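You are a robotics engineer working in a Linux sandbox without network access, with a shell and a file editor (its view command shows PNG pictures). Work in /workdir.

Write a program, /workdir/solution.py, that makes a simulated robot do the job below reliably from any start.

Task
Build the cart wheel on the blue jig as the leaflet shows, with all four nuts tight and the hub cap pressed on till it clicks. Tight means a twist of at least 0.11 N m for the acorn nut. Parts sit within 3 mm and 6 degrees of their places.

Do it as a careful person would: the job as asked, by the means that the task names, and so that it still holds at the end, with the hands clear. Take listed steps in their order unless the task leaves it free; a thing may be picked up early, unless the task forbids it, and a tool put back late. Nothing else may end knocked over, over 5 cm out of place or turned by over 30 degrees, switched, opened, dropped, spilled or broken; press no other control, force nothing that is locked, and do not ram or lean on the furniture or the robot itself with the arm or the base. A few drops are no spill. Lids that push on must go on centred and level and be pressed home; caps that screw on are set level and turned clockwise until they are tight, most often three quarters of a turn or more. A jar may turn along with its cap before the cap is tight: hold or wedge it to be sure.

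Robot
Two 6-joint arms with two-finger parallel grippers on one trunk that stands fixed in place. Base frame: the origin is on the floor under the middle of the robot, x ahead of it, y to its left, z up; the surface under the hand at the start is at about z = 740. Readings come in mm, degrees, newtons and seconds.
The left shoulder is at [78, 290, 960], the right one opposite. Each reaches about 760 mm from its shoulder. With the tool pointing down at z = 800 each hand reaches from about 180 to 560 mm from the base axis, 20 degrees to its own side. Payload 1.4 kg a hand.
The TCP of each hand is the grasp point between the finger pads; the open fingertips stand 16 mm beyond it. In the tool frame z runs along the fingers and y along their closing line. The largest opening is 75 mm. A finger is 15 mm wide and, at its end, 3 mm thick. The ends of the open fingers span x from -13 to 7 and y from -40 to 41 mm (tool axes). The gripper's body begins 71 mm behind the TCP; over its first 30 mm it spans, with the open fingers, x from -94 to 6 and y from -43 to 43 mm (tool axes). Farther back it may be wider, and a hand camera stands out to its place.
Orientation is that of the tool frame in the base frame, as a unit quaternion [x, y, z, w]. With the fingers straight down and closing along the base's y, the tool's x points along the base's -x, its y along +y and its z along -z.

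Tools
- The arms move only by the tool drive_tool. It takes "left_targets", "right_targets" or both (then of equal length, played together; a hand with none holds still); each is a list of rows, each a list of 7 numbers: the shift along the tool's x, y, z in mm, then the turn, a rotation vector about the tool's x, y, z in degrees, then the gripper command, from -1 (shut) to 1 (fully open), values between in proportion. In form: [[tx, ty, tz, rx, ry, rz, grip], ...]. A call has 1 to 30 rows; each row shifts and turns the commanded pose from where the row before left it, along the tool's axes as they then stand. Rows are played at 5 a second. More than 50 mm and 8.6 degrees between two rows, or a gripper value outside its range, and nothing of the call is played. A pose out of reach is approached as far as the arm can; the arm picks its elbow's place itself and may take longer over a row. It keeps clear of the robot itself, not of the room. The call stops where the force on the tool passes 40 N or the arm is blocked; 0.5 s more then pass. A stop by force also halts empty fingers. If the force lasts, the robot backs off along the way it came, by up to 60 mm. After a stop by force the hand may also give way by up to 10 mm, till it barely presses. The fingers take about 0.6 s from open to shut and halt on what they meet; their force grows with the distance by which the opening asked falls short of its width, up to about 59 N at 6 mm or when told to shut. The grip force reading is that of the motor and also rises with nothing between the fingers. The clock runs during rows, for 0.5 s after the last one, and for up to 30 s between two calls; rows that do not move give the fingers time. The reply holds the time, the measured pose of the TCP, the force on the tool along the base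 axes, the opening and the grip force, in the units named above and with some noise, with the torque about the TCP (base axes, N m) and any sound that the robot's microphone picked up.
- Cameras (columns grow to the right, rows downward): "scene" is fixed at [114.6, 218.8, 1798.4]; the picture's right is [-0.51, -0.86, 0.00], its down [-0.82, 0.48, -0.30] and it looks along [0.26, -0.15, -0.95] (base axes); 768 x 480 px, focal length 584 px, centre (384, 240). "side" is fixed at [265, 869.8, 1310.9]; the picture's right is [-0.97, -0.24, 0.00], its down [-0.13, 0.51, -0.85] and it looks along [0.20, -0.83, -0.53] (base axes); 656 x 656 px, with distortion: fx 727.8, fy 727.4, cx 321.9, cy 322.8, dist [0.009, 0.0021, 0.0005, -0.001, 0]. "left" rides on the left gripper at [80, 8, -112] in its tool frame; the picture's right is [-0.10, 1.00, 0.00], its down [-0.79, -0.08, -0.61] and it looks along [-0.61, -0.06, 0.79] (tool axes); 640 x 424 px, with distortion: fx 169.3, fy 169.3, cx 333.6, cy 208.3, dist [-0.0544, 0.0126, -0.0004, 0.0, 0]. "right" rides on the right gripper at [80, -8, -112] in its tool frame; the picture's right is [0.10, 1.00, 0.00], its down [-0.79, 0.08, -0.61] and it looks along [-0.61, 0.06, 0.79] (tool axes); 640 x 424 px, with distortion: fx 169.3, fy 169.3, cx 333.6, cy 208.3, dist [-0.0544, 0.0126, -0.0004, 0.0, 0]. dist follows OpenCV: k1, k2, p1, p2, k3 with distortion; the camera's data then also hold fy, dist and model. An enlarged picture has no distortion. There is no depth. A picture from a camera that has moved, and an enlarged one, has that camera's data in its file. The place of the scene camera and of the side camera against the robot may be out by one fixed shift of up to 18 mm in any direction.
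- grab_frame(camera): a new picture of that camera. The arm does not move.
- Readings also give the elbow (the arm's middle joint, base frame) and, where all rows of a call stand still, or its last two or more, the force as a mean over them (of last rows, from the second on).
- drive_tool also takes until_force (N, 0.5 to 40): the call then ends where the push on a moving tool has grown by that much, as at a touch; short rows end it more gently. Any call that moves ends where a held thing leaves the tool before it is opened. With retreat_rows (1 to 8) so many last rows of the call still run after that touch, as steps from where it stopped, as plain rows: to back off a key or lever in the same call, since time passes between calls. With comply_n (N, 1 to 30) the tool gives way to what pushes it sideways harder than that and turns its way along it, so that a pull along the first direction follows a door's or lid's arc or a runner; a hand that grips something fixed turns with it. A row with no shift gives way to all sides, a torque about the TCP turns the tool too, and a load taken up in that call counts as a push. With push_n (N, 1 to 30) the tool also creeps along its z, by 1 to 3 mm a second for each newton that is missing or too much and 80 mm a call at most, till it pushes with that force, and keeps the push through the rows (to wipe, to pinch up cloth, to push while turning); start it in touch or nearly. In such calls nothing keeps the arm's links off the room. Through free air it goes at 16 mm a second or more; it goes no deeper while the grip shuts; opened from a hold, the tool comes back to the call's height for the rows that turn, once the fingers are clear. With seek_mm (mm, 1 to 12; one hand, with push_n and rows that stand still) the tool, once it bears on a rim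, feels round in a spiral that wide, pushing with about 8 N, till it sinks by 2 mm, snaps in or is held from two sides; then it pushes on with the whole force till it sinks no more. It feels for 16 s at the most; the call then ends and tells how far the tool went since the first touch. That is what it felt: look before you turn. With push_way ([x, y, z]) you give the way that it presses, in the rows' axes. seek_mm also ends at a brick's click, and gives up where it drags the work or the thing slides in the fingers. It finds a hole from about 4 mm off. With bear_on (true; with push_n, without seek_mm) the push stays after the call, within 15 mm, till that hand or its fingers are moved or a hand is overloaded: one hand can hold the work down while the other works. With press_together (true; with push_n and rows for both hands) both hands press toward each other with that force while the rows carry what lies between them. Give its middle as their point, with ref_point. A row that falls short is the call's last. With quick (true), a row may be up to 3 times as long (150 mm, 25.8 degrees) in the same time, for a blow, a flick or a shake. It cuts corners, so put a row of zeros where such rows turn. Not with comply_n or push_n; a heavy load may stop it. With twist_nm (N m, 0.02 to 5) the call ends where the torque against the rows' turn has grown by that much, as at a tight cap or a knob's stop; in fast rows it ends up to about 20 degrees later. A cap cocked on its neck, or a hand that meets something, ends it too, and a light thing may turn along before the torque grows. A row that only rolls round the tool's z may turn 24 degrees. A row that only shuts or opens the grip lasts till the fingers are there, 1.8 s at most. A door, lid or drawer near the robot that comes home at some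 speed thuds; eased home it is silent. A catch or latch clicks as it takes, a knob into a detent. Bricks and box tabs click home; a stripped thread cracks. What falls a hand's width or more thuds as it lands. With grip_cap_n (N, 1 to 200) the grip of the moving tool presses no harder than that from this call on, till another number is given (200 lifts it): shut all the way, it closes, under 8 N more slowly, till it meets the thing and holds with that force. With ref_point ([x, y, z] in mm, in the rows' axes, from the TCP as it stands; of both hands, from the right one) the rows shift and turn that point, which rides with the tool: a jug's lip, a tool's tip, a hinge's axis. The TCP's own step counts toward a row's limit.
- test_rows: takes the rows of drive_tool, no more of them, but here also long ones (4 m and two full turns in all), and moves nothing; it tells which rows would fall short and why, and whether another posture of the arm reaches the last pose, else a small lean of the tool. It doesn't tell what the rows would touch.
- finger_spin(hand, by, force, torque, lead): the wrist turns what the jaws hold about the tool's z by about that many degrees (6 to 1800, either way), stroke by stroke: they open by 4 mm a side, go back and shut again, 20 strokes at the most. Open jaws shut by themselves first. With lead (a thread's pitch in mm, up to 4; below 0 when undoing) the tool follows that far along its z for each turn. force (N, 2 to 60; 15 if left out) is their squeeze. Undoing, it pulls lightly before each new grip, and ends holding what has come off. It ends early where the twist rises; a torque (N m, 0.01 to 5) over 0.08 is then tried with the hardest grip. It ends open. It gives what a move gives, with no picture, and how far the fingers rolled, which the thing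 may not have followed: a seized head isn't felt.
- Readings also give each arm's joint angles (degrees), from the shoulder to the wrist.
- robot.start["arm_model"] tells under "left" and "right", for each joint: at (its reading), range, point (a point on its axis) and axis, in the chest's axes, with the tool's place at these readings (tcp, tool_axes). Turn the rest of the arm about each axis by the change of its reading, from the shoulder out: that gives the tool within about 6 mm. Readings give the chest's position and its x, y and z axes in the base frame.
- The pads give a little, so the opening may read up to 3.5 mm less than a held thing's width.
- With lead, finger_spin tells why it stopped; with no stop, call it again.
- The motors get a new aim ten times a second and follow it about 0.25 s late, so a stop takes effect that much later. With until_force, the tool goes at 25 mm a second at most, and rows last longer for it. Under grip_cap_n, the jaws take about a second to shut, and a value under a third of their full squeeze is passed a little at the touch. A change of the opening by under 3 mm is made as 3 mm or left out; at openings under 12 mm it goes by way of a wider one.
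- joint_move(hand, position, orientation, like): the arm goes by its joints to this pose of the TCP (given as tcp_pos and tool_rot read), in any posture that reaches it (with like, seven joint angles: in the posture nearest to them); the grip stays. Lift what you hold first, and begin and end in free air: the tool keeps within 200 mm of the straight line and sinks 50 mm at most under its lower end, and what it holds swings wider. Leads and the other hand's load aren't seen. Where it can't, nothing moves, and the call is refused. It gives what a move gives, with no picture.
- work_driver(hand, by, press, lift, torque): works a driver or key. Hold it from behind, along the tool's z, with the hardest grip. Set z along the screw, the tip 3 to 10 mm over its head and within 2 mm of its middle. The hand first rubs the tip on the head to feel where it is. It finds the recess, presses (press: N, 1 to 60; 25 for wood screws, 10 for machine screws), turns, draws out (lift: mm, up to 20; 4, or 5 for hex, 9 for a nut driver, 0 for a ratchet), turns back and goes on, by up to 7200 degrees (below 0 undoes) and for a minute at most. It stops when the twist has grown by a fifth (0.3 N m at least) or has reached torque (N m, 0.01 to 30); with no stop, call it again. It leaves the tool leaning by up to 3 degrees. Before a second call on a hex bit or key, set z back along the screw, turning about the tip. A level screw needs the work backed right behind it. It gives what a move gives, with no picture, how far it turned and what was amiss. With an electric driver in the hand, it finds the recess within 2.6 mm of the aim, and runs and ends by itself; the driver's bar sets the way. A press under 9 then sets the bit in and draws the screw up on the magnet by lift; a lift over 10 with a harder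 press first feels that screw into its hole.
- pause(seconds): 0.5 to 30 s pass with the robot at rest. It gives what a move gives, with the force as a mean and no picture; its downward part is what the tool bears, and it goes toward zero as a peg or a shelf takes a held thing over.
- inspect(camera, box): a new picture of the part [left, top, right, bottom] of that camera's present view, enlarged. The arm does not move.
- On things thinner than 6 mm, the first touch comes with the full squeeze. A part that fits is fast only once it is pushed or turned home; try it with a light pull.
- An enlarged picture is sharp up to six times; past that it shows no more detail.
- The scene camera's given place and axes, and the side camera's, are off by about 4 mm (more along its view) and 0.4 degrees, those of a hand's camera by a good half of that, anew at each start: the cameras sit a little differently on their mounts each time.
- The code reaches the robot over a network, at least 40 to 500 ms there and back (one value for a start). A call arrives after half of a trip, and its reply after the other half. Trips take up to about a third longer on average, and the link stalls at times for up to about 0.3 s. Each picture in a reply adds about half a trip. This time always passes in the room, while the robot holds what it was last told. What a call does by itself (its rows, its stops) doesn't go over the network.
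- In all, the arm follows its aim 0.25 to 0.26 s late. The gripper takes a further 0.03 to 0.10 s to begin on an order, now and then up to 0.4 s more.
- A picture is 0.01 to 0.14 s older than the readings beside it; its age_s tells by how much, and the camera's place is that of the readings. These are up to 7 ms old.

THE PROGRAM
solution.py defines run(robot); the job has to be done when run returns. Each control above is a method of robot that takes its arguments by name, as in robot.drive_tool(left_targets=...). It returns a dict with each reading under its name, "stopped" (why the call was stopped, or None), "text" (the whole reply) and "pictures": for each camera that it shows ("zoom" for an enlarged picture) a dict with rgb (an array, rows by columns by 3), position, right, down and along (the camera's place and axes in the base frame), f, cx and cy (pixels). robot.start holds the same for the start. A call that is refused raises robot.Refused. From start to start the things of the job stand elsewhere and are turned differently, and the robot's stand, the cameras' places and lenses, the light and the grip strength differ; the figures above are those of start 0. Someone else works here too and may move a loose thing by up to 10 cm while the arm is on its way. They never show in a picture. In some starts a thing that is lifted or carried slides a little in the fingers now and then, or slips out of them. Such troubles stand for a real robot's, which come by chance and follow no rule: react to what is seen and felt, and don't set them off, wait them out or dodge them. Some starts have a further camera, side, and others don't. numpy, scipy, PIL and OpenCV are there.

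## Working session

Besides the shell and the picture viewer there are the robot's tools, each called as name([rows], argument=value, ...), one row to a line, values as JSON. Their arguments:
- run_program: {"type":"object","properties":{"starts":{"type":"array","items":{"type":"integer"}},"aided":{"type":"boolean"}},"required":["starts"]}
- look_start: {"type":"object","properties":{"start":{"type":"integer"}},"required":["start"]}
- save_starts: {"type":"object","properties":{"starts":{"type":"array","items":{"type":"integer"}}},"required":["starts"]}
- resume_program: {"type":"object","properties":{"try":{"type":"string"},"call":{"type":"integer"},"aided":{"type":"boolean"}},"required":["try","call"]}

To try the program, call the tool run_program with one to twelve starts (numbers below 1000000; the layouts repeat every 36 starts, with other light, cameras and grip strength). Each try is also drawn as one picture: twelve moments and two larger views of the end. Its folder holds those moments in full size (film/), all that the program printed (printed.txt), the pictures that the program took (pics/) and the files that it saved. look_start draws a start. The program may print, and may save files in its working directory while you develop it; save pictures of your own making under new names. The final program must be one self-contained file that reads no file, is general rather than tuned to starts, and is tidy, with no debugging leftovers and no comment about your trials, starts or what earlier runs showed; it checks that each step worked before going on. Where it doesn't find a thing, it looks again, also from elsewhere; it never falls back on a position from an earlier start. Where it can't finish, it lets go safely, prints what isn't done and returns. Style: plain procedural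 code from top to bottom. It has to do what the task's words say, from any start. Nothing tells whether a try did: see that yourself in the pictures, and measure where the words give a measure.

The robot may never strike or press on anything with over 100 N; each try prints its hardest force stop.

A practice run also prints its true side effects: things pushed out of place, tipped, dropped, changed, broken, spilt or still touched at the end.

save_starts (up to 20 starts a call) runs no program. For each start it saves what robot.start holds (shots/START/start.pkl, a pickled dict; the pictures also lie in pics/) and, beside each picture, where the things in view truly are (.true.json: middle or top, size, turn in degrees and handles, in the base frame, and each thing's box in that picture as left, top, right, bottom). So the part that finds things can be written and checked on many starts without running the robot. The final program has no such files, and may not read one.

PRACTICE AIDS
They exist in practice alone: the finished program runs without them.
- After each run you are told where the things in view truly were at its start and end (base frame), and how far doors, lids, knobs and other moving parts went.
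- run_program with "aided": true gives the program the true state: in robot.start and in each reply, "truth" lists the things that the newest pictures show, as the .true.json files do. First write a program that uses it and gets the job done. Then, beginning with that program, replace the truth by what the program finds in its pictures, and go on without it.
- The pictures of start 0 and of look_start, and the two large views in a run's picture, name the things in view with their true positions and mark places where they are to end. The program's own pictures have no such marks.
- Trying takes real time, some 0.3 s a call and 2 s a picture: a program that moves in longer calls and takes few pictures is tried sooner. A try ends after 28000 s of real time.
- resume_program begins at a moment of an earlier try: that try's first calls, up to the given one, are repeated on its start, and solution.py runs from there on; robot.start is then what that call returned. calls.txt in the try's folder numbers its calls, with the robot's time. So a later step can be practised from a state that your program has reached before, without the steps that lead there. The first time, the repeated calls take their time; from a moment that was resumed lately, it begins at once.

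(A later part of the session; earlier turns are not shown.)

```bash
cd /workdir; cat src/p6_survey.py
```

```text
# ---------------------------------------------------------------- finding the parts

# how many there are, their colour, the height of their face, their radii, their turn of symmetry
Kind = namedtuple('Kind', 'count colour face inner outer symmetry')
KINDS = {
    'tyre': Kind(1, 'dark', 40, 68, 100, 0),
    'red rim half': Kind(1, 'red', 30, 0, 66, 90),
    'white rim half': Kind(1, 'white', 10, 20, 68, 90),
    'cap': Kind(1, 'dark', 20, 0, 20, 0),
    'seal': Kind(1, 'yellow', 7, 7, 16, 0),
    'lower bearing': Kind(1, 'metal', 10, 6, 16, 0),
    'upper bearing': Kind(1, 'metal', 10, 6, 16, 0),
    'spacer': Kind(1, 'yellow', 16, 0, 10, 0),
    'washer': Kind(4, 'yellow', 2, 0, 9, 0),
    'nut': Kind(4, 'metal', 12, 0, 7, 60),
    'bolt': Kind(4, 'metal', 10, 0, 7, 60),
    'fallen spacer': Kind(0, 'yellow', 12, 0, 14, 180),
    'fallen nut': Kind(0, 'metal', 9, 0, 11, 360),
    'fallen bolt': Kind(0, 'metal', 7, 0, 11, 360),
    'fallen washer': Kind(0, 'yellow', 5, 0, 9, 0),
}
LOOKOUTS = [(410, 230, 5), (410, 420, 5), (410, 50, 8), (540, 380, 22), (540, 170, 22), (330, 330, 0), (330, 110, 0),
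            (480, 520, 15), (520, 20, 25), (600, 280, 30), (570, 460, 28)]
CELL = 2.0
RIDGE = 17.0    # height of the narrow rail that the washers lie on


def tones(rgb):
    """Brightness, redness and blueness, all as logarithms."""
    r, g, b = np.moveaxis(np.log(rgb.astype('f4') + 10), -1, 0)
    return np.stack([(r + g + b) / 3, r - g, b - g], -1)


def colour_share(tone, colour):
    """How much tones, taken against that of the wood, are of the colour (0 to 1)."""
    def above(value, level, width):
        return np.clip((value - level) / width + 0.5, 0, 1)
    light, red, blue = np.moveaxis(tone, -1, 0)
    grey = above(blue - red, 0.3, 0.2)
    return {'dark': grey * above(-light, 0.35, 0.3),
            'white': grey * above(light, 0.1, 0.2),
            'metal': np.maximum(grey, above(-light, 0.8, 0.3)),
            'red': above(red, 0.25, 0.2) * above(blue, 0.1, 0.2),
            'yellow': above(-blue, 0.2, 0.16),
            'wood': above(-abs(blue), -0.22, 0.1) * above(-abs(red), -0.14, 0.08)}[colour]


def wood_tone(view):
    tone = tones(view['rgb'][::4, ::4]).reshape(-1, 3)
    warm = (tone[:, 1] > 0.08) & (tone[:, 1] < 0.45) & (tone[:, 2] < -0.15)
    return np.median(tone[warm] if warm.sum() > 200 else tone, axis=0)


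def in_brass(view):
    """The view with nothing left in it but the washers' yellow; wood in light or shade, white and black all fade."""
    _, red, blue = np.moveaxis(tones(cv2.GaussianBlur(view['rgb'], (0, 0), 1.0)), -1, 0)
    yellow = -blue - 1.5 * red
    share = np.clip((yellow - np.median(yellow) - 0.1) / 0.3, 0, 1)
    return {**view, 'brass': share, 'rgb': np.dstack([100 + 80 * share] * 3), 'slopes': {}}


def brass_near(view, spot, radius):
    """The area of the washers' yellow, in square mm, that such a view shows round the spot."""
    seen = apply(inv(eye_of(view)), spot)
    scale, disc = view['f'] / seen[2], np.zeros_like(view['brass'])
    cv2.circle(disc, pixels(view, seen).astype(int).tolist(), int(radius * scale), 1, -1)
    return (disc * view['brass']).sum() / scale ** 2


def silhouette_mask(view, things):
    """The parts of the picture that these things, the fingers and the palm cover."""
    mask = np.zeros(view['rgb'].shape[:2], 'u1')
    bodies = [apply(view['pose'], p) for part in FINGER for p in both_fingers(part, view['width'])]
    bodies.append(apply(view['pose'], PALM * [1, 1, 0] + [0, 0, -71]))
    for thing in things:
        if thing['kind'] == 'jig':
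            bodies.append(apply(thing['pose'], np.vstack([PLATE, corners(4, 172, 0.0), corners(4, 80, 60.0)])))
        for x, y, inner, outer, low, high in thing['shape']['tubes']:
            rims = [corners(16, 2 * r, z) + [x, y, 0] for r in (max(inner - 2.5, 0), outer + 2.5) for z in (low, high)]
            bodies += [np.vstack(pair) for pair in loop(apply(body_of(thing), np.stack(rims, 1)))]
    for body in bodies:
        seen = apply(inv(eye_of(view)), body)
        if seen[:, 2].min() > 10:
            cv2.fillConvexPoly(mask, cv2.convexHull(pixels(view, seen).astype('i4')), 1)
    return cv2.dilate(mask, np.ones((3, 3)))


def table_map(view, known):
    """The picture as a map of the table: the cells' places, their tones against the wood, how much they look like
    wood, and which are in view. Overexposed wood is known by its lack of blue alone."""
    eye, cells = eye_of(view), np.arange(-380, 380, CELL)
    ground = np.stack(np.meshgrid(cells + eye[0, 3] + 80, cells + eye[1, 3], [TABLE + 10], indexing='ij'), -1)[:, :, 0]
    spots = pixels(view, apply(inv(eye), ground))
    rgb = sample(cv2.GaussianBlur(view['rgb'], (0, 0), 0.7).astype('f4'), spots)
    tone = tones(rgb) - wood_tone(view)
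    wood = np.maximum(colour_share(tone, 'wood'), (rgb[..., 0] > 248) & (rgb[..., 2] < 0.88 * rgb[..., 1]))
    plain = (wood > 0.5) & (tone[..., 0] > -0.55) & in_picture(view, spots)
    plain = cv2.morphologyEx(plain.astype('u1'), cv2.MORPH_OPEN, np.ones((7, 7)))
    _, labels, stats, _ = cv2.connectedComponentsWithStats(plain)
    table = np.zeros(plain.shape, 'u1')
    if len(stats) > 1:
        largest = labels == 1 + stats[1:, cv2.CC_STAT_AREA].argmax()
        cv2.fillConvexPoly(table, cv2.convexHull(cv2.findNonZero(largest.astype('u1'))), 1)
    return ground, tone, wood, table * (sample(silhouette_mask(view, known), spots) == 0).astype('f4')


def on_ray(view, point, height):
    """Where the ray from the view's eye to the point is at that height over the table."""
    eye = eye_of(view)[:3, 3]
    return eye + (point - eye) * (eye[2] - TABLE - height) / (eye[2] - point[2])


def find_rail():
    """The row in which the washers lie, as a frame with its y along the row."""
    row = [thing['pose'][:3, 3] for thing in world['loose'] if thing['kind'] == 'washer']
    rails = [pose(rz(wrap(np.arctan2(a[0] - b[0], b[1] - a[1]) / RAD, 180)), a)
             for a, b in itertools.combinations(row, 2)]
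    world['rail'] = min(rails, key=lambda rail: np.minimum(abs(apply(inv(rail), row)[:, 0]), 10).sum(), default=None)


def by_rail(point, distance):
    return world['rail'] is None or (abs(apply(inv(world['rail']), point)[:2]) < [distance, 150]).all()


def standing_at(view, spot, kind):
    """Where a part stands whose face the view shows in line with the spot."""
    face = KINDS[kind].face
    foot = RIDGE if kind == 'washer' and by_rail(on_ray(view, spot, RIDGE + face), 12) else 0
    return on_ray(view, spot, foot + face) - [0, 0, face]


def candidates(view, kind, known):
    """Places on the table where the picture has the kind's colour in about its size, best first."""
    _, colour, face, inner, outer, _ = KINDS[kind]
    ground, tone, wood, open_ground = table_map(view, known)
    radius = np.hypot(*np.meshgrid(*[np.arange(-int(outer / CELL) - 14, int(outer / CELL) + 15) * CELL] * 2))
    body, around = (radius >= inner) & (radius <= outer), (radius >= outer + 9) & (radius <= outer + 22)

    def mean(values, area, least):
        kernel = (area / area.sum()).astype('f4')
        return (cv2.filter2D((values * open_ground).astype('f4'), -1, kernel)
                / np.maximum(cv2.filter2D(open_ground, -1, kernel), least))
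    share = colour_share(tone, colour)
    if colour == 'metal':
        usual = cv2.medianBlur(np.clip(128 + 64 * tone, 0, 255).astype('u1'), 2 * int(outer) + 1) / 64 - 2
        share = np.clip(norm((tone - usual) * [1, 2, 2], axis=-1) / 0.3 - 0.3, 0, 1)
    score = mean(share, body, 0.9) - 1.5 * mean(share, around, 0.5)
    score *= mean(wood, around, 0.3) > 0.55
    score *= (norm(ground - ground.mean((0, 1)), axis=-1) < 260) & (ground[..., 0] > 270) & (abs(ground[..., 1]) < 630)
    peaks = (score > (0.2 if outer < 12 else 0.35)) & (score == cv2.dilate(score, np.ones((11, 11))))
    best = sorted(np.argwhere(peaks), key=lambda at: -score[at[0], at[1]])[:9]
    return [standing_at(view, ground[i, j], kind) + [0, 0, face] for i, j in best]


def locate(views, thing, reach, screens=(), turn=None, rise=6):
    """Corrects the pose of an upright thing, which lies within reach, rise and turn of where it is thought to be."""
    size, symmetry = KINDS[thing['kind']].outer, KINDS[thing['kind']].symmetry
    turn = symmetry / 2 if turn is None else turn
    start, eye = thing['pose'], eye_of(views[0])
    ray = unit(start[:3, 3] - eye[:3, 3])
    depth = apply(inv(eye), start[:3, 3])[2]
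    step, far = max(2.2 * depth / views[0]['f'], reach / 28), np.hypot(reach, rise)
    shifts = across_grid(views[0], start[:3, 3], far, step)[:, None] + grid((ray, far, step * depth / (size + 5)))
    slack = min(step * depth / (size + 5) / 2, far)
    shifts = shifts[(norm(shifts[..., :2], axis=-1) < reach + slack) & (abs(shifts[..., 2]) < rise + slack)]
    trials = []
    for yaw in np.arange(-turn, turn + 0.1, 4 if size > 50 else 10) if symmetry else [0]:
        thing['pose'] = start @ pose(rz(yaw))
        step_by, score = best_shift(views, [thing], shifts, screens)
        trials.append((score, step_by @ thing['pose']))
    thing['pose'] = max(trials, key=lambda trial: trial[0])[1]
    spread = [3, 3, rise / 2, 0.7, 0.7, 6 if symmetry else 0]
    fit(views, [thing], [(thing, spread)], screens, reaches=(7, 4, 3, 3, 2, 2))
    return thing['match']


def identify(hand, spot, like, wanted):
    """The part that best explains a picture of the spot, of those that look somewhat like that kind; and by how much.

    The wanted kind may also lie on its side. A part that would be half hidden stays doubtful, and so does a washer
    that the fingers have missed more than once.
    """
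    like = KINDS[like]
    view, trials = look(hand, spot, 3.4 * like.outer + 30), [{'kind': None, 'match': 0}]
    for kind, own in KINDS.items():
        similar = kind in SHAPES and own.colour == like.colour and 0.35 < own.outer / like.outer < 2.8
        if view and similar and (own.count or upright(kind) == wanted):
            foot = standing_at(view, spot, kind)
            thing = thing_of(kind, shift(*foot))
            match = locate([view], thing, 8 + own.outer / 5, everything(), rise=8)
            whole = len(visible_edges(view, thing, [view], [])[0])
            if thing['count'] < whole / 2 or kind == 'washer' and len(misses_at(spot)) > 1:
                match = min(match, 0.45)
            trials.append({**thing, 'pose': stood(thing, foot[2]), 'match': match})
    dbg('identify', spot, [(t['kind'], round(t['match'], 2), t['count']) for t in trials[1:]])  #D
    best = max(trials, key=lambda thing: thing['match'])
    return best, best['match'] - max((thing['match'] for thing in trials if thing['kind'] != best['kind']), default=0)


def crossing(views, points):
    """Where the rays from the views' eyes through the points come closest, and by what each misses that place."""
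    rays = [unit(point - eye_of(view)[:3, 3]) for view, point in zip(views, points)]
    squares = [np.eye(3) - np.outer(ray, ray) for ray in rays]
    middle = np.linalg.solve(sum(squares), sum(square @ point for square, point in zip(squares, points)))
    return middle, [square @ (middle - point) for square, point in zip(squares, points)]


def off_known_washers(view, middle, shifts):
    """Those shifts of the middle that do not put it in line with a washer that is known."""
    ray = unit(middle - eye_of(view)[:3, 3])
    for washer in known_washers():
        shifts = shifts[norm(np.cross(middle + shifts - apply(body_of(washer), (0, 0, 1.5)), ray), axis=1) > 3]
    return shifts


def measure_stray(views, middle):
    """The washer that two or more views show near that middle, at whatever height and slant.

    One that leans gets its pose under its middle and a little downhill, where the fingers clear what it leans on.
    """
    turns = [np.eye(3)] + [rz(yaw) @ ry(lean) for lean in range(15, 91, 15) for yaw in range(0, 360, 20)]
    washer = {**thing_of('washer', np.eye(4)), 'stray': True}
    for reach, step, blur in ((18, 0.9, 3.0), (3, 0.4, 2.0)):
        grids, trials = [off_known_washers(view, middle, across_grid(view, middle, reach, step)) for view in views], []
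        for turn in turns:
            washer['pose'] = pose(turn, middle) @ shift(z=-1.5)
            found = [best_shift([view], [washer], shifts, blur=blur) for view, shifts in zip(views, grids)]
            trials.append((sum(score for _, score in found), turn, [apply(step_by, middle) for step_by, _ in found]))
        _, turn, points = max(trials, key=lambda trial: trial[0])
        middle, gaps = crossing(views, points)
    washer['pose'] = pose(turn, middle) @ shift(z=-1.5)
    views = [{**view, 'pose': shift(*gap) @ view['pose']} for view, gap in zip(views, gaps)]
    free = [(washer, [3, 3, 3, 10, 10, 0]), *((view, [1, 1, 1, 0, 0, 0]) for view in views)]
    fit(views, [washer], free, reaches=(7, 4, 3, 3, 2, 2))
    sunk = min(clearance(apply(washer['pose'], corners(8, 16, 0.0)), everything()), 0)
    middle, axis = apply(washer['pose'], (0, 0, 1.5)) - [0, 0, sunk], washer['pose'][:3, 2]
    lean, turn = np.arccos(min(axis[2], 1)) / RAD, rz(np.arctan2(axis[1], axis[0]) / RAD)
    dbg('STRAY', middle, lean, yaw_of(turn), [round(v['match'], 2) for v in views], sunk, norm(gaps, axis=1))  #D
    if lean < 9:
        return {**washer, 'pose': shift(*middle - [0, 0, 1.5])}
    up = np.array([-1, 0, 1]) * min(lean / 12, 4) + [0, 0, 4]
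    slanted = {**washer['shape'], 'frame': pose(ry(lean), up) @ shift(z=-1.5)}
    return {**washer, 'kind': 'fallen washer', 'shape': slanted, 'pose': pose(turn, middle - turn @ up)}


def on_wheel(spot):
    return norm(spot[:2] - world['jig']['pose'][:2, 3]) < 100 and spot[2] > TABLE + 30


def stray_washer(hand, spot):
    """Measures a washer that has dropped, and may lean on something, by looking down on it from three sides."""
    above, views = np.array([spot[0] - 10, spot[1], TABLE + 130]), []
    for turn in (-45, 0, 45):
        travel(hand, within_reach(hand, above, heading(hand, above) + turn, 18), 75)
        view = look(hand, spot, 140)
        if view and on_wheel(spot):
            against_built([view], assembly(), spot, 6)
        views += [in_brass(view)] if view else []
    areas = [brass_near(view, spot, 22) for view in views]
    views = [view for view, area in zip(views, areas) if area > max(0.6 * np.median(areas), 20)]
    dbg('areas', np.round(areas))  #D
    return measure_stray(views, spot) if len(views) > 1 else {'match': 0}


def everything():
    return [world['jig'], *world['built'], *world['loose']]


def upright(kind):
    return FALLEN.get(kind, kind)


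def known_washers():
    return [thing for thing in everything() if upright(thing['kind']) == 'washer']


def missing():
    have = [upright(thing['kind']) for thing in everything() + [arm['held'] for arm in arms.values() if arm['held']]]
    return [kind for kind in KINDS if have.count(kind) < KINDS[kind].count]


def is_new(spot):
    return all(norm(spot[:2] - thing['pose'][:2, 3]) > (24 if upright(thing['kind']) == 'washer' else 14)
               for thing in world['loose'])


def misses_at(spot):
    """The yaws with which a part at about that spot could not be taken."""
    return [yaw for at, yaw in world['misses'] if norm(at[:2] - spot[:2]) < 20]


def stood(thing, level):
    """The pose of a thing that has been measured, set upright on that level."""
    return pose(rz(yaw_of(thing['pose'])), (*thing['pose'][:2, 3], level))


def note(thing):
    spot = thing['pose'][:3, 3]
    if upright(thing['kind']) in missing() and is_new(spot) and len(misses_at(spot)) < 6:
        world['loose'].append(thing)


def forget(thing):
    for things in ('loose', 'built'):
        world[things] = [other for other in world[things] if other is not thing]


def scan(hand, checked, wanted):
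    """Adds the missing parts that the hand's camera sees from where it is. Doubtful ones get a closer look."""
    view, tried, doubts = picture_of(hand, [90, 0, 550, 305]), [], []
    for kind, (_, colour, _, _, outer, _) in KINDS.items():
        for spot in candidates(view, kind, everything()) if kind in missing() else []:
            untried = all(norm(spot[:2] - at) > 14 or was != (colour, outer) for at, was in tried)
            if kind in missing() and is_new(spot) and untried:
                tried.append((spot[:2], (colour, outer)))
                thing, margin = identify(hand, spot, kind, wanted)
                if thing['match'] > (0.62 if outer < 50 else 0.5) and margin > 0.1:
                    note(thing)
                elif thing['match'] > 0.38 or kind == wanted == 'washer' and brass_near(in_brass(view), spot, 14) > 15:
                    doubts.append((thing['match'], spot, kind))
    for _, spot, kind in sorted(doubts, key=lambda doubt: -doubt[0]):
        above = np.array([spot[0] - 10, spot[1], TABLE + 95])
        target = within_reach(hand, above, heading(hand, above), 18)
        if kind in missing() and is_new(spot) and merit(hand, target, 75, everything()) > -30:
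            if sum(norm(spot[:2] - at) < 14 for at in checked) < 2:
                checked.append(spot[:2])
                travel(hand, target, 75)
                thing, _ = identify(hand, spot, kind, wanted)
                if kind == wanted == 'washer' and thing['match'] < 0.7:
                    thing = max(thing, stray_washer(hand, spot), key=lambda trial: trial['match'])
                if thing['match'] > 0.55:
                    note(thing)


def survey(near=None, wanted=None):
    """Looks over the table from one lookout after the other, until nothing wanted is missing."""
    spots = [(hand, np.array([x, y * SIDE[hand], TABLE + 225]), tilt) for x, y, tilt in LOOKOUTS for hand in SIDE]
    if near is not None:
        spots.sort(key=lambda spot: norm(spot[1][:2] - near[:2]))
    checked = []
    for hand, spot, tilt in spots:
        if not any(kind == wanted or wanted is None for kind in missing()):
            return
        travel(hand, within_reach(hand, spot, 0, tilt), 75)
        scan(hand, checked, wanted)
```

```bash
cd /workdir; cat src/p7_pick.py
```

```text
# ---------------------------------------------------------------- taking a part

# width between the pads, distance of their middle from the axis, height of the fingers' lowest corner, squeeze,
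# and by how much the opening may read less than the width
Grip = namedtuple('Grip', 'width aside height squeeze slack', defaults=[4.5])
GRIPS = {
    'bolt': Grip(8, 0, 8.5, 200),
    'lower bearing': Grip(28, 0, 5.2, 200),
    'spacer': Grip(18.6, 0, 14, 200),
    'red rim half': Grip(33, 0, 37, 200),
    'upper bearing': Grip(33, 0, 6, 200),
    'tyre': Grip(41.5, 83, 20, 200),
    'white rim half': Grip(9.8, 58.6, 4.7, 200),
    'washer': Grip(19, 0, 1.1, 20),
    'nut': Grip(14.1, 0, 5, 200),
    'seal': Grip(32, 0, 2.8, 40),
    'cap': Grip(40.6, 0, 13, 30),
    'fallen spacer': Grip(28, 0, 3, 200, 14),
    'fallen nut': Grip(22.6, 0, 2.5, 200, 13),
    'fallen bolt': Grip(22.2, 0, 1.8, 200, 18.5),
    'fallen washer': Grip(19, 0, 2, 20),
}
# The white half is pinched aslant, so that the outer finger bears on both its flange and the foot of its wall.
SLANTS = {'white rim half': 34}
WEIGHTS = {'tyre': 3.5, 'red rim half': 1.8, 'white rim half': 1.4}
GENTLE = 7      # a squeeze under which the fingers shut slowly, and so do not jerk the rail
YAWS = np.arange(-100, 101, 5)
USABLE = -45    # the least worth of a grasp that is tried


def grasp_at(kind, place, yaw, tilt, side, above=0, spare=0):
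    """The hand's pose at that height over its hold on a part, with the fingers open by spare more than its width."""
    aside, height = GRIPS[kind].aside, GRIPS[kind].height
    slant = SLANTS.get(kind, 0)
    corner = [-0.8 if upright(kind) == 'washer' else -3, side * (aside + above * np.tan(slant * RAD)),
              height + above + spare / 2 * np.sin(slant * RAD)]
    return pose(rz(yaw) @ rx(-side * slant) @ pointing(0, tilt), place[:3, 3] + rz(yaw) @ corner) @ shift(*-CORNER)


def merit(hand, target, opening, things):
    """How well a hand pose suits: 0 at best, under -10 where it cannot be used."""
    q = joints_for(hand, target)
    room = min((q - LOWEST).min(), (HIGHEST - q).min())
    if room < 1:
        return -99.0
    points = apply(target, hand_points(hand, opening))
    high = points[:, 2] > points[:, 2].min() + 22
    tips, body = clearance(points[~high], things), clearance(points[high], things)
    across = -(SIDE[hand] * (points[:, 1] - world['jig']['pose'][1, 3])).min()
    camera = (target @ arms[hand]['mount'])[:3, 3]
    trunk = max(camera[0] - 195, camera[2] - 920, abs(camera[1]) - 380)
    return (1.2 * min(room - 9, 0) + 0.1 * min(room - 25, 0) + 0.2 * min(q[2] - 55, 0) + 0.05 * min(q[2] - 68, 0)
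            + 0.5 * min(tips - 5, 0) + 8 * min(tips - 0.5, 0) + min(body - 12, 0) + 0.15 * min(110 - across, 0)
            + 2 * min(trunk, 0) - 0.03 * abs(q[4] - 90) - 0.01 * abs(q[5]))


def covered(hand, target, thing, things):
    """The share of a thing that the others hide from the hand's camera."""
    points = apply(thing['pose'], np.vstack([corners(4, KINDS[thing['kind']].outer, z) for z in (2, 12)]))
    eye, unseen = (target @ arms[hand]['mount'])[:3, 3], np.zeros(len(points), bool)
    for other in things:
        if norm(other['pose'][:3, 3] - points[0]) < 160:
            back = inv(body_of(other))
            unseen |= hidden(apply(back, points), apply(back, eye), other['shape'], 1)
    return unseen.mean()


def best_swing(merits):
    """Worth, first yaw and last yaw of the best clockwise swing by a whole number of a nut's flats."""
    return max((merits[first:first + n + 1].min() + n / 4, YAWS[first + n], YAWS[first])
               for n in (12, 24) for first in range(len(YAWS) - n))


def on_ridge(thing):
    return thing['kind'] == 'washer' and world['rail'] is not None and abs(thing['pose'][2, 3] - TABLE - RIDGE) < 5


def dip_for(thing, yaw):
    """How much lower the fingers take a washer that overhangs the ridge; less where they could pinch the ridge."""
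    return np.interp(abs(yaw - yaw_of(world['rail'])), (35, 55), (0, 2.1)) if on_ridge(thing) else 0


def cramped(washer, yaw):
    """What it costs if the fingertips would land on or close to something that lies beside a flat washer."""
    spot = washer['pose'][:3, 3]
    tips = apply(pose(rz(yaw), spot), [(0, y, 5) for y in (-17, -13, -10, 10, 13, 17)])
    things = [{**other, 'shape': WASHER_POST} if other['kind'] == 'washer' else other
              for other in everything() if other is not washer]
    askew = abs(yaw - yaw_of(world['rail'])) if world['rail'] is not None and by_rail(spot, 42) else 0
    return 4 * max(3.5 - clearance(tips, things), 0) + askew / 6


def grasp_yaws(thing):
    """The yaws at which a part can be gripped, and what each costs.

    A nut is taken by its flats, a washer across the ridge that it lies on, or by its level diameter if it leans.
    """
    kind, own = thing['kind'], yaw_of(thing['pose'])
    if kind == 'nut':
        return {wrap(own + 30, 60) + turn: 0 for turn in (-60, 0, 60)}
    if kind == 'fallen washer':
        return {wrap(own + side + turn): abs(turn) / 5 for side in (0, 180) for turn in range(-20, 21, 10)}
    if kind in FALLEN:
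        return {wrap(own + turn): 12 * (turn > 0) for turn in (0, 90, 180, 270)}
    if on_ridge(thing):
        across = yaw_of(world['rail'])
        return {across + side * turn: (70 - turn) ** 2 / 200 for side in (1, -1) for turn in range(40, 71, 5)}
    return {yaw: cramped(thing, yaw) if kind == 'washer' else 0 for yaw in YAWS}


def yaw_costs(thing):
    """The same, with more for those yaws that have failed there before."""
    missed = np.array(misses_at(thing['pose'][:3, 3]))
    return {yaw: cost + 3 * (abs(wrap(missed - yaw)) < 15).sum() for yaw, cost in grasp_yaws(thing).items()}


def best_grasp(thing, things, like=None):
    """Worth, hand, yaw, tilt and side of the grasp that suits best both where the part lies and at its seat."""
    kind, place = thing['kind'], thing['pose']
    seat = shift(z=SEATS[kind].release) @ thing['seat']
    width, aside, symmetry = GRIPS[kind].width, GRIPS[kind].aside, KINDS[kind].symmetry
    around = [other for other in things if other is not thing]
    costs = yaw_costs(thing)
    yaws = np.array(list(costs))
    ways = list(itertools.product(SIDE, range(0 if kind in SLANTS else 12, 55, 6), (1, -1) if aside else (0,)))
    if like:
        yaws = yaws[abs(yaws - like[1]) <= max(15, abs(yaws - like[1]).min())]
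        ways = [way for way in ways if way[0] == like[0] and abs(way[1] - like[2]) < 7 and way[2] == like[3]]
    best = (-np.inf,)
    for hand, tilt, side in ways:
        grasps = [grasp_at(kind, place, yaw, tilt, side, 0, 14) for yaw in yaws]
        here = np.array([merit(hand, grasp, width + 14, around) for grasp in grasps])
        if here.max() + 6 * (kind == 'nut') < best[0]:
            continue
        here -= [8 * covered(hand, grasp, thing, around) if worth > -45 else 0 for grasp, worth in zip(grasps, here)]
        releases = [grasp_at(kind, seat, yaw, tilt, side, 0, 10) for yaw in YAWS]
        there = np.array([merit(hand, release, width + 10, assembly()) for release in releases])
        for yaw, score in zip(yaws, here):
            fitting = abs(wrap(YAWS - yaw_of(seat) - yaw + yaw_of(place), symmetry or 5)) < 2.6
            score += there[fitting].max() if kind != 'nut' else best_swing(there)[0]
            best = max(best, (score - 0.05 * tilt - costs[yaw], hand, yaw, tilt, side))
    dbg('grasp', kind, best)  #D
    return best


def fallen_grasp(thing, things, like=None):
    """The same for a fallen part. A hand that leans far over towards the part's foot can stand it up at once."""
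    kind, place = thing['kind'], thing['pose']
    around, best = [other for other in things if other is not thing], (-np.inf,)
    for hand, (yaw, cost), tilt in itertools.product(SIDE, yaw_costs(thing).items(), range(12, 55, 6)):
        if not like or (hand == like[0] and abs(wrap(yaw - like[1])) < 50):
            grasp = grasp_at(kind, place, yaw, tilt, 0, 0, 14)
            worth = merit(hand, grasp, GRIPS[kind].width + 14, around) - 8 * covered(hand, grasp, thing, around)
            too_steep = tilt < 45 and kind != 'fallen washer'
            best = max(best, (worth - 0.05 * tilt - max(cost, 12 * too_steep), hand, yaw, tilt, 0))
    dbg('grasp', kind, best)  #D
    return best


def choose_grasp(thing, like=None):
    return (fallen_grasp if thing['kind'] in FALLEN else best_grasp)(thing, everything(), like)


def assembly():
    """The jig and the parts on it that can still be seen."""
    inside = ('lower bearing', 'spacer') if any(thing['kind'] == 'upper bearing' for thing in world['built']) else ()
    return [world['jig'], *(thing for thing in world['built'] if thing['kind'] not in inside)]


def find_again(hand, thing, reach, rise, turn=None):
    """Measures a loose part against the hand. What it stands on is known, which corrects the hand's height.

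    A stray washer has been measured from above and may be hidden from so low. On the wheel the hand is measured
    against what is built instead, elsewhere against as much of the washer as shows.
    """
    kind, stray, trial = KINDS[thing['kind']], 'stray' in thing, dict(thing)
    spot = apply(thing['pose'], (0, 0, kind.face * 0.6))
    if stray and on_wheel(spot):
        against_built([view for view in [look(hand, spot, 150)] if view], assembly(), spot, 4, [thing])
        return True
    view = look(hand, spot, 2.4 * kind.outer + 2 * reach + 22)
    screens = [other for other in everything() if other is not thing]
    match = view and locate([in_brass(view) if stray else view], trial, reach, screens, turn, rise)
    if not view or match < (0.25 if stray else 0.45):
        dbg('find_again failed', match)  #D
        return stray
    dbg('find_again', thing['kind'], trial['match'], trial['count'], untwist(inv(thing['pose']) @ trial['pose']))  #D
    thing['pose'] = stood(trial, thing['pose'][2, 3])
    arms[hand]['patch'] = shift(z=thing['pose'][2, 3] - trial['pose'][2, 3]) @ arms[hand]['patch']
    return True


def play_in_hand(thing, size=1.0):
    """The ways in which a held part can lie otherwise than thought: along the pads, and turned about its axis."""
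    kind, back = thing['kind'], thing['pose'][:3, :3].T
    loose = 1.5 if GRIPS[kind].aside else 0.15
    ways = block_diag(back * [1.5, loose, 1.5], back * [2 * loose, 3, 2 * loose])
    return size * np.c_[ways, [0, 0, 0, 0, 0, 4 if KINDS[kind].symmetry else 0]]


def measure_held(views, part, screens=()):
    """Measures a held part: where it was, and failing that farther round and turned between the pads."""
    start, place = part['pose'], place_of(part, views)
    axes = (place @ inv(start))[:3, [0, 2]].T
    pivot = shift(*CORNER * [0, 0, 0.7])
    turns = [(0, tilt, 0) for tilt in (0, 4, -4, 8, -8, 14, -14, 22, -22)]
    if GRIPS[part['kind']].aside:
        spins = (0, 3, -3, 6, -6) if KINDS[part['kind']].symmetry else (0,)
        turns = list(itertools.product(np.arange(-6, 7, 2), (0, 3, -3), spins))
    best, match = start, 0.37
    for reach, turns in ((2.4, [(0, 0, 0)]), (9, turns)):
        shifts, trials = grid(*((way, reach, reach / (6 if reach < 3 else 13)) for way in axes)), []
        for roll, tilt, spin in turns:
            part['pose'] = pivot @ pose(rx(roll) @ ry(tilt)) @ inv(pivot) @ start @ pose(rz(spin))
            step_by, score = best_shift(views, [part], shifts, screens)
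            grip = start @ inv(place) @ step_by @ place_of(part, views)
            trials.append((score - norm((roll, tilt, spin)) / 400, grip))
        part['pose'] = max(trials, key=lambda trial: trial[0])[1]
        fit(views, [part], [(part, play_in_hand(part))], screens, reaches=(6, 4, 3, 2, 2))
        if part['match'] > match + 0.08:
            best, match = part['pose'], part['match']
        if match > 0.75:
            break
    part.update(pose=best, match=match)
    return best is not start


def measure_built(views, part, screens):
    """Measures a part that has been set in, and rests anywhere on the way to its seat."""
    kind, start = part['kind'], part['pose']
    reach = SEATS[kind].entry / 2 + 2
    shifts = grid(((1, 0, 0), 0.8, 0.8), ((0, 1, 0), 0.8, 0.8), ((0, 0, 1), reach, 0.6)) + [0, 0, reach - 2]
    part['pose'] = part['seat'] @ pose(rz(yaw_of(start) - yaw_of(part['seat'])))
    part['pose'] = best_shift(views, [part], shifts, screens)[0] @ part['pose']
    fit(views, [part], [(part, [1, 1, 1.5, 2, 2, 4 if KINDS[kind].symmetry else 0])], screens, reaches=(6, 4, 3, 2, 2))
    if part['match'] < 0.4:
        part['pose'] = start
    return part['match'] > 0.4


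def close_on(hand, kind, target):
    """Shuts the fingers. Where they stand aslant, the hand sinks meanwhile, so that the lower one stays low."""
    width, squeeze = GRIPS[kind].width, GRIPS[kind].squeeze
    if kind in SLANTS:
        path = line_to(hand, hand_pose(hand), shift(z=-3) @ target, 2)
        follow(hand, path, np.linspace(arms[hand]['opening'], width + 4, len(path)), free=False)
    set_fingers(hand, 0, 5, grip_cap_n=squeeze)


def land_astride(hand, thing, way):
    """Sets the fingertips down on what a flat part lies on, on both sides of its middle; False if that fails."""
    for beyond in (4, 5, 6, 6, 6):
        target = grasp_at(thing['kind'], thing['pose'], *way)
        corner = apply(target, CORNER)
        start = shift(*-3 * shoulder_way(hand, corner)[0]) @ target
        if miss_of(hand, start, CORNER)[2] > 1.5:
            move(hand, start, pace=3, free=False)
        settle(hand, start, CORNER, (1, 1, 1.5, 2, 2, 3))
        sink(hand, corner, beyond - miss_of(hand, target, CORNER)[2])
        if not find_again(hand, thing, 3, 3):
            return False
        miss = miss_of(hand, grasp_at(thing['kind'], thing['pose'], *way), CORNER)[:3] @ rz(way[0])
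        dbg('   landed', miss)  #D
        if abs(miss[0]) < 2.2 and abs(miss[1]) < 2.5 and miss[2] > -0.8:
            return True
    return False


def holds(hand, kind):
    return -GRIPS[kind].slack < arms[hand]['width'] - GRIPS[kind].width < 3


def hold(hand, part, grip):
    forget(part)
    part.update(hand=hand, holder=hand, pose=grip)
    arms[hand]['held'] = part


def pick_up(part, hand, way):
    """Closes in on a part and lifts it; False if it is not where it was seen, or the fingers have missed it."""
    kind = part['kind']
    width, aside, height = GRIPS[kind][:3]
    arm, top = arms[hand], max(tube[5] for tube in part['shape']['tubes'])
    doubt = 7 if 'stray' in part else 20 if kind == 'washer' else 15
    travel(hand, grasp_at(kind, part['pose'], *way, top - height + 35), min(width + 30, 75))
    if not find_again(hand, part, doubt, doubt + 1, 8 if KINDS[kind].outer > 50 else None):
        return False
    worth, _, *way = choose_grasp(part, (hand, *way))
    if worth < USABLE:
        return False
    flat, dip = kind == 'washer' and not on_ridge(part), dip_for(part, way[0])
    spare = 8 if flat else 16
    for above, reach, allowed in ((top - height + 8, 5, 2.5), (4 - 2 * dip, 2.5, 1.2)):
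        target = grasp_at(kind, part['pose'], *way, above, spare)
        move(hand, target, pace=10, opening=width + spare)
        settle(hand, target, CORNER, (allowed, allowed, 2, 2, 2, 2), 3)
        if not find_again(hand, part, reach, reach, 5) and kind not in FALLEN:
            return False
    if not flat:
        target = grasp_at(kind, part['pose'], *way, -dip, spare)
        settle(hand, target, CORNER, (1.2, 1.2, 0.7, 1.5, 1.5, 1.5))
        if on_ridge(part):
            settle(hand, target, CORNER, (2, 2.5, 1, 4, 4, 4))
    elif not land_astride(hand, part, way) and 'stray' not in part:
        return False
    target, before = grasp_at(kind, part['pose'], *way), hand_pose(hand)
    dbg('at grasp', miss_of(hand, target, CORNER)[:3] @ rz(way[0]))  #D
    if on_ridge(part):
        set_fingers(hand, 0, 5, grip_cap_n=GENTLE)
    close_on(hand, kind, target)
    dbg('closed', arm['width'], miss_of(hand, target, CORNER)[:3] @ rz(way[0]), arm['force'])  #D
    if not holds(hand, kind) or norm(miss_of(hand, before, CORNER)[:3]) > 8:
        relax(hand, width + spare)
        move(hand, grasp_at(kind, part['pose'], *way, top - height + 20), pace=8)
        return False
    grip = inv(target if aside else before) @ part['pose']
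    grip[1, 3] = (inv(target) @ part['pose'])[1, 3]
    part['home'] = inv(arm['patch']) @ part['pose']
    hold(hand, part, grip)
    move(hand, shift(z=25) @ hand_pose(hand), pace=8)
    view = look(hand, place_of(part)[:3, 3], 2.4 * KINDS[kind].outer + 30)
    seen = view and measure_held([view], part)
    dbg('in hand', arm['width'], part['match'], part['count'], untwist(inv(grip) @ part['pose']), arm['force'])  #D
    if aside and not seen:
        raise Trouble(f'the {kind} hangs askew in the fingers')
    return True


def take(part):
    """Picks a loose part up by the best grasp; if that does not work, the miss is kept in mind."""
    spot = part['pose'][:3, 3]
    worth, hand, *way = choose_grasp(part)
    if worth > USABLE and pick_up(part, hand, way):
        return True
    world['misses'].append((spot, way[0]))
    return False


def open_hand(part):
    """Opens the fingers and draws the hand up, along the fingers where they stand aslant."""
    hand, place = part['holder'], place_of(part)
    away = unit((hand_pose(hand)[:3, 3] - place[:3, 3]) * [1, 1, 0]) * np.tan(SLANTS.get(part['kind'], 0) * RAD)
    part.update(holder=None, grip=part['pose'], pose=place)
    arms[hand]['held'] = None
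    set_fingers(hand, GRIPS[part['kind']].width + 12)
    move(hand, shift(*35 * away[:2], 35) @ hand_pose(hand), pace=8)


def bare_table(hand):
    """Places in the hand's easy reach that its camera shows bare, and what lack of room costs at each."""
    travel(hand, within_reach(hand, (380, 300 * SIDE[hand], TABLE + 225), 0, 5))
    ground, _, wood, open_ground = table_map(picture_of(hand, [90, 0, 550, 305]), everything())
    bare = (open_ground > 0) & (wood > 0.5)
    room = cv2.distanceTransform(bare.astype('u1'), cv2.DIST_L2, 3) * CELL
    spots = ground[::8, ::8][room[::8, ::8] > 24] * [1, 1, 0] + [0, 0, TABLE]
    rounds = [(thing['pose'][:2, 3], KINDS[thing['kind']].outer if thing['kind'] in KINDS else 130)
              for thing in everything()]
    return [(spot, max(40 - min(norm(spot[:2] - middle) - radius for middle, radius in rounds), 0))
            for spot in spots if 335 < spot[0] < 520 and 140 < spot[1] * SIDE[hand] < 505]


def ways_to_rest(part, spot):
    """Poses in which a held part can be left at the spot, and what each costs.

    A fallen part is stood up, or else laid down where and how the next grasp can do that.
    """
    kind, hand = part['kind'], part['holder']
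    ahead = heading(hand, spot)
    if kind not in FALLEN:
        return [(pose(rz(ahead), spot), 0)]
    ways = [(pose(rz(ahead + turn) @ ry(-lean), spot + [0, 0, lean / 8]) @ inv(part['shape']['frame']), lean / 3)
            for turn in range(-90, 91, 15) for lean in (0, 6, 12)]
    for turn in range(-165, 181, 15):
        home = pose(rz(ahead + turn), spot)
        later = merit(hand, grasp_at(kind, home, ahead + turn, 48, 0, 0, 14), GRIPS[kind].width + 14, everything())
        ways.append((home, 20 - max(later, -15) + abs(turn) / 20))
    return ways


def find_new_home(part):
    """Chooses a free place on the open table for a held part; a washer is laid there with the hand leaning little."""
    hand = part['holder']
    spots, things = bare_table(hand), everything()
    if spots and upright(part['kind']) == 'washer':
        part.update(thing_of('washer', inv(grasp_at('washer', np.eye(4), 0, 36, 0)), hand))
    else:
        foot = (60, 300 * SIDE[hand])
        spots = sorted(spots, key=lambda spot: spot[1] + abs(norm(spot[0][:2] - foot) - 390) / 12)[:30]
    homes = [(merit(hand, over(part, home, 0), GRIPS[part['kind']].width + 14, things) - cost - crowding, home)
             for spot, crowding in spots for home, cost in ways_to_rest(part, spot)]
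    part['home'] = max(homes, key=lambda home: home[0], default=(0, part['home']))[1]
    dbg('ASIDE', untwist(part['home'] @ part['shape']['frame']), len(spots), max([h[0] for h in homes], default=0), joints_for(hand, over(part, part['home'], 0)))  #D


def put_back(part):
    """Sets a held part down where it was taken, but a washer or a fallen part on the open table."""
    hand = part['holder']
    arms[hand]['patch'] = np.eye(4)
    with suppress(Slip):
        if part['kind'] in ('washer', *FALLEN):
            find_new_home(part)
        home = part['home']
        if norm(offset(part, home)[:2]) > 15:
            travel(hand, over(part, home, 20))
        move(hand, over(part, home, 3), pace=5)
        touch_down(hand, home[:3, 3], offset(part, home)[2])
    open_hand(part)
```

```bash
cd /workdir; sed -n 1,330p src/p8_place.py
```

```text
# ---------------------------------------------------------------- setting a part in

# height of the seat on the jig; heights over it at which the part meets its guide, and at which the fingers let it go
Seat = namedtuple('Seat', 'height entry release')
SEATS = {
    'bolt': Seat(35.9, 4.6, 0),
    'lower bearing': Seat(12.8, 59.5, 0),
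    'spacer': Seat(24.8, 47.5, 0),
    'red rim half': Seat(10.7, 17, 0),
    'upper bearing': Seat(54, 18.3, 7),
    'tyre': Seat(14, 28.5, 13),
    'white rim half': Seat(44.3, 21.7, 11),
    'washer': Seat(47.3, 10.5, 3.5),
    'nut': Seat(50.3, 7.8, 7),
    'seal': Seat(66.6, 5.7, 0),
    'cap': Seat(48.1, 25.9, 11.9),
}
# a part is on its guide when it is this far under the entry, and this near to its axis
GUIDED = {'nut': (-0.5, 1.3), 'seal': (0.9, 1.6)}
# level faces of the wheel: what they belong to, what covers them, and their height and radii
FACES = [('jig', 'red rim half', (10, 15, 80)), ('red rim half', 'white rim half', (44.2, 24, 60)),
         ('tyre', None, (55.3, 72, 92)), ('white rim half', None, (47.3, 25, 52))]
WATCHES = [(-10, 200, 128), (-80, 200, 112), (30, 205, 155)]
PITCH = 1.25
NUT_OPENING = 25
TIGHT = 0.35    # N m as read, of which the joints' friction takes up to half

# kind: radius and height at which the fingertips press on it, and their opening
PRESSES = {
    'upper bearing': (0, 12, 17),
    'tyre': (83, 41, 0),
    'white rim half': (65, 14.6, 0),
    'seal': (0, 7.8, 17),
    'cap': (0, 30.7, 8),
}


def adopt(view):
    """Takes the view's measured pose for that of its hand."""
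    arm = arms[view['hand']]
    if min(norm(arm['q'] - q) for q, _, _ in arm['sightings']) > 10:
        record(view)
    arm['patch'] = view['pose'] @ inv(model_pose(view['hand'], arm['q'], arm['play']))


def watch(hand, place=WATCHES[0], way=travel):
    """Sets the hand's camera to look at the jig from the side."""
    spot = world['jig']['pose'][:3, 3] + np.multiply(place, [1, SIDE[hand], 1])
    target = within_reach(hand, spot, heading(hand, spot), 25)
    if norm(untwist(inv(target) @ hand_pose(hand))) > 20:
        way(hand, target, opening=0)


def against_built(views, fixed, point, reach, screens=()):
    """Measures the views' poses against fixed things, and adopts them; gives those views for which this has worked."""
    playing = [(thing, [0.3, 0.3, 0, 0, 0, 0.3]) for thing in fixed if thing['kind'] == 'white rim half']
    unsure = views
    for wide, patched in ((reach, True), (14, False), (14, True)):
        for view in unsure:
            arm = arms[view['hand']]
            view['pose'] = hand_pose(view['hand']) if patched else model_pose(view['hand'], arm['q'], arm['play'])
            align(view, fixed, point, wide, screens)
        if unsure:
            fit(views, fixed, [(view, [2, 2, 2, 0.5, 0.5, 0.5]) for view in views] + playing, screens)
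            unsure = [view for view in views if view['match'] <= 0.42]
    if unsure: dbg('UNSURE', [(v['hand'], v['match'], v['count']) for v in views])  #D
    views = [view for view in views if view['match'] > 0.42]
    DEV['was'] = [untwist(inv(hand_pose(v['hand'])) @ v['pose'])[:3] for v in views]  #D
    for view in views:
        adopt(view)
    return views


def sight(part, reach=3):
    """Both cameras measure their hands and the part, held or not, against what is built."""
    fixed, size = [thing for thing in assembly() if thing is not part], KINDS[part['kind']].outer
    span = 2.2 * size + 110 if size > 50 else 150 if any(thing['kind'] == 'red rim half' for thing in fixed) else 115
    views = [view for view in (look(hand, apply(place_of(part), (0, 0, -3)), span) for hand in SIDE) if view]
    views, part['match'] = against_built(views, fixed, place_of(part)[:3, 3], reach, [part]), 0
    if not views:
        return False
    before = part['pose']  #D
    found = (measure_held if part['holder'] else measure_built)(views, part, fixed)
    dbg('sight', DEV['fits'], [(t['kind'][:3], round(t['match'], 2), t['count']) for t in (*fixed, part) if t['count'] > 100 or t is part], untwist(inv(before) @ part['pose']), *DEV['was'])  #D
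    return found


def sight_surely(part, reach, content):
    """Sights the part, and again from other places until content says that this will do."""
    found = sight(part, reach)
    for place in (*WATCHES[1:], WATCHES[0]):
        if found and content(part):
            break
        watch(OTHER[part['hand']], place, move)
        found = sight(part, 8)
    return found


def facing(part, seat, yaw):
    """The seat, turned so that the hand holds the part on it with that yaw."""
    return seat @ pose(rz(yaw - yaw_of(over(part, seat, 0))))


def swing_of(nut, seat):
    """The hand's first and last yaw in a stroke that turns the nut."""
    others = [thing for thing in assembly() if thing is not nut]
    merits = [merit(nut['holder'], over(nut, facing(nut, seat, yaw), 0), 26, others) for yaw in YAWS]
    return best_swing(np.array(merits))[1:]


def turned_seat(part, seat):
    """The seat, turned to that one of its equal positions which suits the holding hand best."""
    kind, hand = part['kind'], part['holder']
    if kind == 'nut':
        return facing(part, seat, swing_of(part, seat)[0])
    _, entry, release = SEATS[kind]
    seats = [seat @ pose(rz(yaw)) for yaw in range(0, 360, KINDS[kind].symmetry or 5)]
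    merits = [merit(hand, over(part, turned, release), GRIPS[kind].width + 10, assembly())
              - 3 * out_of_sight(hand, over(part, turned, entry), apply(seat, (0, 0, entry))) for turned in seats]
    return seats[np.argmax(merits)]


def out_of_sight(hand, target, point):
    """Whether the hub hides the point from the hand's camera."""
    hub = shape(tubes=[(0, 20, 0, 68)])
    point, eye = apply(inv(world['jig']['pose']), [point, (target @ arms[hand]['mount'])[:3, 3]])
    return hidden(point[None], eye, hub, 0)[0]


def over(part, seat, height):
    """The hand's pose that holds the part at that height over the seat."""
    return shift(z=height) @ seat @ inv(part['pose'])


def offset(part, seat):
    """Shift and turn of the part from its seat, in the world's axes."""
    place = place_of(part)
    return np.r_[place[:3, 3] - seat[:3, 3], untwist(place @ inv(seat))[3:]]


def line_up(part, seat, entry):
    """Corrects the hand until the part would meet its guide, if the shoulder alone lowered it."""
    kind = part['kind']
    lean = 1.2 if KINDS[kind].outer > 50 else 2.5
    keyed = KINDS[kind].symmetry > 0 and kind != 'nut'
    allowed = np.array([0.7, 0.7, 1.5, lean, lean, 4 if not keyed else 2.2 if kind == 'bolt' else 0.8])
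    for nudges in (3, 3, 2, 0):
        sight(part, 3)
        for count in range(nudges + 1):
            miss = offset(part, seat if keyed else seat @ pose(rz(yaw_of(place_of(part)) - yaw_of(seat))))
            gap = miss[2] - entry
            miss[:2] += shoulder_way(part['holder'], place_of(part)[:3, 3])[0][:2] * gap
            miss[2] = gap - np.clip(gap, 2, 6)
            good = norm(miss / allowed) < 1.5
            if good or count == nudges:
                break
            nudge(part['holder'], -miss, part['pose'][:3, 3], allowed)
        dbg('   line', count, gap, miss)  #D
        if good and count == 0:
            return


def wiggle(part, seat, height, push, shake, turns=2):
    """Presses the part towards that height over its seat, with a small circling force to free it."""
    hand, point = part['holder'], place_of(part)[:3, 3]
    arm, miss, step = arms[hand], offset(part, seat), np.zeros(6)
    wish = -np.r_[1.3 * miss[:2], np.clip(miss[2] - height, 0, 10), miss[3:]]
    rows = jacobian(hand, arm['q'], point)
    if push > 2 or turns == 1:
        step = np.linalg.solve(rows, wish * [0.3, 0.3, 1, 0.5, 0.5, 0])
    else:
        step[[1, 3, 4]] = np.linalg.solve(rows[:3, [1, 3, 4]], wish[:3])
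    step /= max(abs(step).max() / 4, 1)
    arm['side'] = np.eye(6)[1] + np.clip(step, -1, 1) * [0, 0, 1, 0, 0, 0]
    middle = arm['q'] + step + trail(hand, arm['side'])
    send(hand, [middle + bend(hand, point, rz(60 * k) @ [shake * share, 0, -push])
                for k, share in enumerate([0, 0.7, *[1] * (6 * turns - 3), 0.7, 0.4, 0])])


def on_guide(part):
    depth, slack = GUIDED.get(part['kind'], (2.5, 3))
    miss = offset(part, part['seat'])
    return miss[2] < SEATS[part['kind']].entry - depth and norm(miss[:2]) < slack


def enter(part):
    """Brings the part onto its guide, with another try wherever it comes to rest beside it."""
    hand, seat, entry = part['holder'], part['seat'], SEATS[part['kind']].entry
    for _ in range(6):
        move(hand, over(part, seat, entry + 5), pace=6, free=offset(part, seat)[2] > entry + 3)
        line_up(part, seat, entry)
        sink(hand, place_of(part)[:3, 3], offset(part, seat)[2] - entry + (3.25 if part['kind'] == 'nut' else 4.75))
        for shake in (1, 2, 0):
            found = sight(part)
            dbg('   enter', offset(part, seat), arms[hand]['force'])  #D
            if found and on_guide(part):
                return
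            if shake == 0 or norm(offset(part, seat)[:2]) > 2.6:
                break
            wiggle(part, seat, entry - 5, 2, shake)
    raise Trouble(f"the {part['kind']} does not go into its place")


def lead_down(part):
    """Leads the part down its guide as far as the fingers have room, pressing harder while it sticks."""
    seat, height, push = part['seat'], SEATS[part['kind']].release, 1
    while push < (5 if part['kind'] == 'washer' else 34) and on_guide(part) and offset(part, seat)[2] > height + 0.8:
        before = offset(part, seat)[2]
        wiggle(part, seat, height - 2, push, 1, 1)
        stuck = before - offset(part, seat)[2] < 4
        if stuck or not on_guide(part) or offset(part, seat)[2] < height + 0.8:
            sight(part)
        dbg('   lead', push, offset(part, seat), arms[part['holder']]['force'])  #D
        push += 3 * stuck


def set_in(part):
    """Brings the part down its guide, and again if it comes up when the strain is taken out of the arm."""
    for _ in range(4):
        if not on_guide(part):
            enter(part)
        lead_down(part)
        low = offset(part, part['seat'])[:3]
        relax(part['holder'])
        if norm(offset(part, part['seat'])[:3] - low) > 2:
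            dbg('   JUMP', offset(part, part['seat'])[:3] - low, arms[part['holder']]['q'][2])  #D
            sight(part)
        if on_guide(part) and offset(part, part['seat'])[2] < low[2] + 2:
            return
        dbg('   AGAIN', offset(part, part['seat']))  #D
    raise Trouble(f"the {part['kind']} does not stay in its place")


def let_go(part, least_match):
    """Opens the fingers and looks where the part has come to rest; False if it is not seen over its seat."""
    open_hand(part)
    if part['kind'] in FALLEN or norm(offset(part, part['seat'])[:2]) > 20:
        return False
    world['built'].append(part)
    sight_surely(part, 3, lambda _: seated(part) or part['match'] > 0.7)
    dbg('RESTS', part['kind'], offset(part, part['seat']), part['match'])  #D
    return part['match'] > least_match


def grip_again(part):
    """Grips a part that rests short of its seat, as it was held before."""
    hand, kind, seat = part['hand'], part['kind'], part['seat']
    target = shift(*offset(part, seat)[:3]) @ seat @ inv(part['grip'])
    above = shift(z=max(-miss_of(hand, target, CORNER)[2], 20)) @ target
    move(hand, above, target, pace=8, opening=GRIPS[kind].width + 12)
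    sight(part)
    settle(hand, shift(*offset(part, seat)[:3]) @ seat @ inv(part['grip']), CORNER, (1.2, 1.2, 0.8, 2, 2, 2))
    close_on(hand, kind, hand_pose(hand))
    hold(hand, part, part['grip'])
    if not holds(hand, kind):
        raise Slip(f'the fingers have missed the {kind}')
    sight(part)


def press(part, spot, opening, force):
    """Presses on a spot of the part with the fingertips."""
    hand, goal = part['hand'], pose(at=spot)
    target = max((pose(pointing(yaw, tilt), spot) @ shift(*-CORNER) for yaw in YAWS for tilt in range(12, 50, 6)),
                 key=lambda p: merit(hand, shift(z=3) @ p, opening, assembly()) + 3 * abs(p[2, 2]))
    tip = {'holder': hand, 'pose': inv(target) @ goal}
    move(hand, over(tip, goal, max(offset(tip, goal)[2], 20)), over(tip, goal, 8), pace=10, opening=opening)
    sight(part)
    settle(hand, over(tip, goal, 4), CORNER, (0.9, 0.9, 2, 3, 3, 5))
    sink(hand, spot, offset(tip, goal)[2] + 2)
    for push in np.linspace(0, force, 5)[1:]:
        wiggle(tip, goal, -3, push, 1, 1)
        dbg('   press', push, offset(tip, goal), arms[hand]['force'])  #D
        if part['kind'] == 'cap' and clicked():
            break
    relax(hand)
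    move(hand, shift(z=30) @ hand_pose(hand), pace=8)
    sight_surely(part, 3, lambda _: seated(part) or part['match'] > 0.7)
    dbg('PRESSED', part['kind'], offset(part, part['seat']), part['match'])  #D


def clicked():
    return any('snap' in sound or 'click' in sound for sound in world['heard'])


def seated(part):
    miss = offset(part, part['seat'])
    return norm(miss[:2]) < 2.5 and miss[2] < (1 if part['kind'] in PRESSES else 1.4) and norm(miss[3:5]) < 4


def count_in(part):
    """A part that has been seen on its seat serves as a landmark from then on, unless it is covered."""
    kind, seat = part['kind'], part['seat']
    slack = offset(part, seat)[:2] * (kind in ('tyre', 'white rim half', 'washer'))
    part['pose'] = shift(*slack) @ seat @ pose(rz(yaw_of(part['pose']) - yaw_of(seat)))
    part['shape'] = BUILT_SHAPES.get(kind, part['shape'])


def press_home(part):
    """Presses a part that has stopped short of its seat, on its highest side if it is wide or cocked."""
    for force in (20, 26, 30, 30):
        if seated(part) and (part['kind'] != 'cap' or clicked()):
            return
        radius, top, opening = PRESSES[part['kind']]
        if not radius and norm(offset(part, part['seat'])[3:5]) > 3:
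            radius, opening = KINDS[part['kind']].outer - 4.5, 0
        spots = apply(part['pose'], corners(12, 2 * radius, top))
        press(part, spots[spots[:, 2].argmax()], opening, force)


def swing(hand, holding, first, last, step, push=0):
    """Turns the hand about a stud from one yaw to another; holding gives its pose for a yaw."""
    yaws = first + (last - first) * eased(int(abs(last - first) / step) + 2)
    path = [joints_for(hand, holding(yaw)) for yaw in yaws]
    pressing = [bend(hand, apply(holding(first), CORNER), [0, 0, -push], q) for q in path]
    follow(hand, path, extra=pressing, free=False, quick=step > 5)


def start_nut(nut):
    """Turns the nut onto its bolt until it holds against a light pull. Its seat turns with it."""
    hand, seat, entry = nut['holder'], nut['seat'], SEATS['nut'].entry
    first, last = swing_of(nut, seat)
    for _ in range(6):
        enter(nut)
        swing(hand, lambda yaw: over(nut, facing(nut, seat, yaw), entry - 1.5), first, last, 4, 2.5)
        relax(hand)
        move(hand, shift(z=8) @ hand_pose(hand), pace=3, free=False)
        found, miss = sight(nut), offset(nut, seat)
        dbg('   pulled', first, last, miss)  #D
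```

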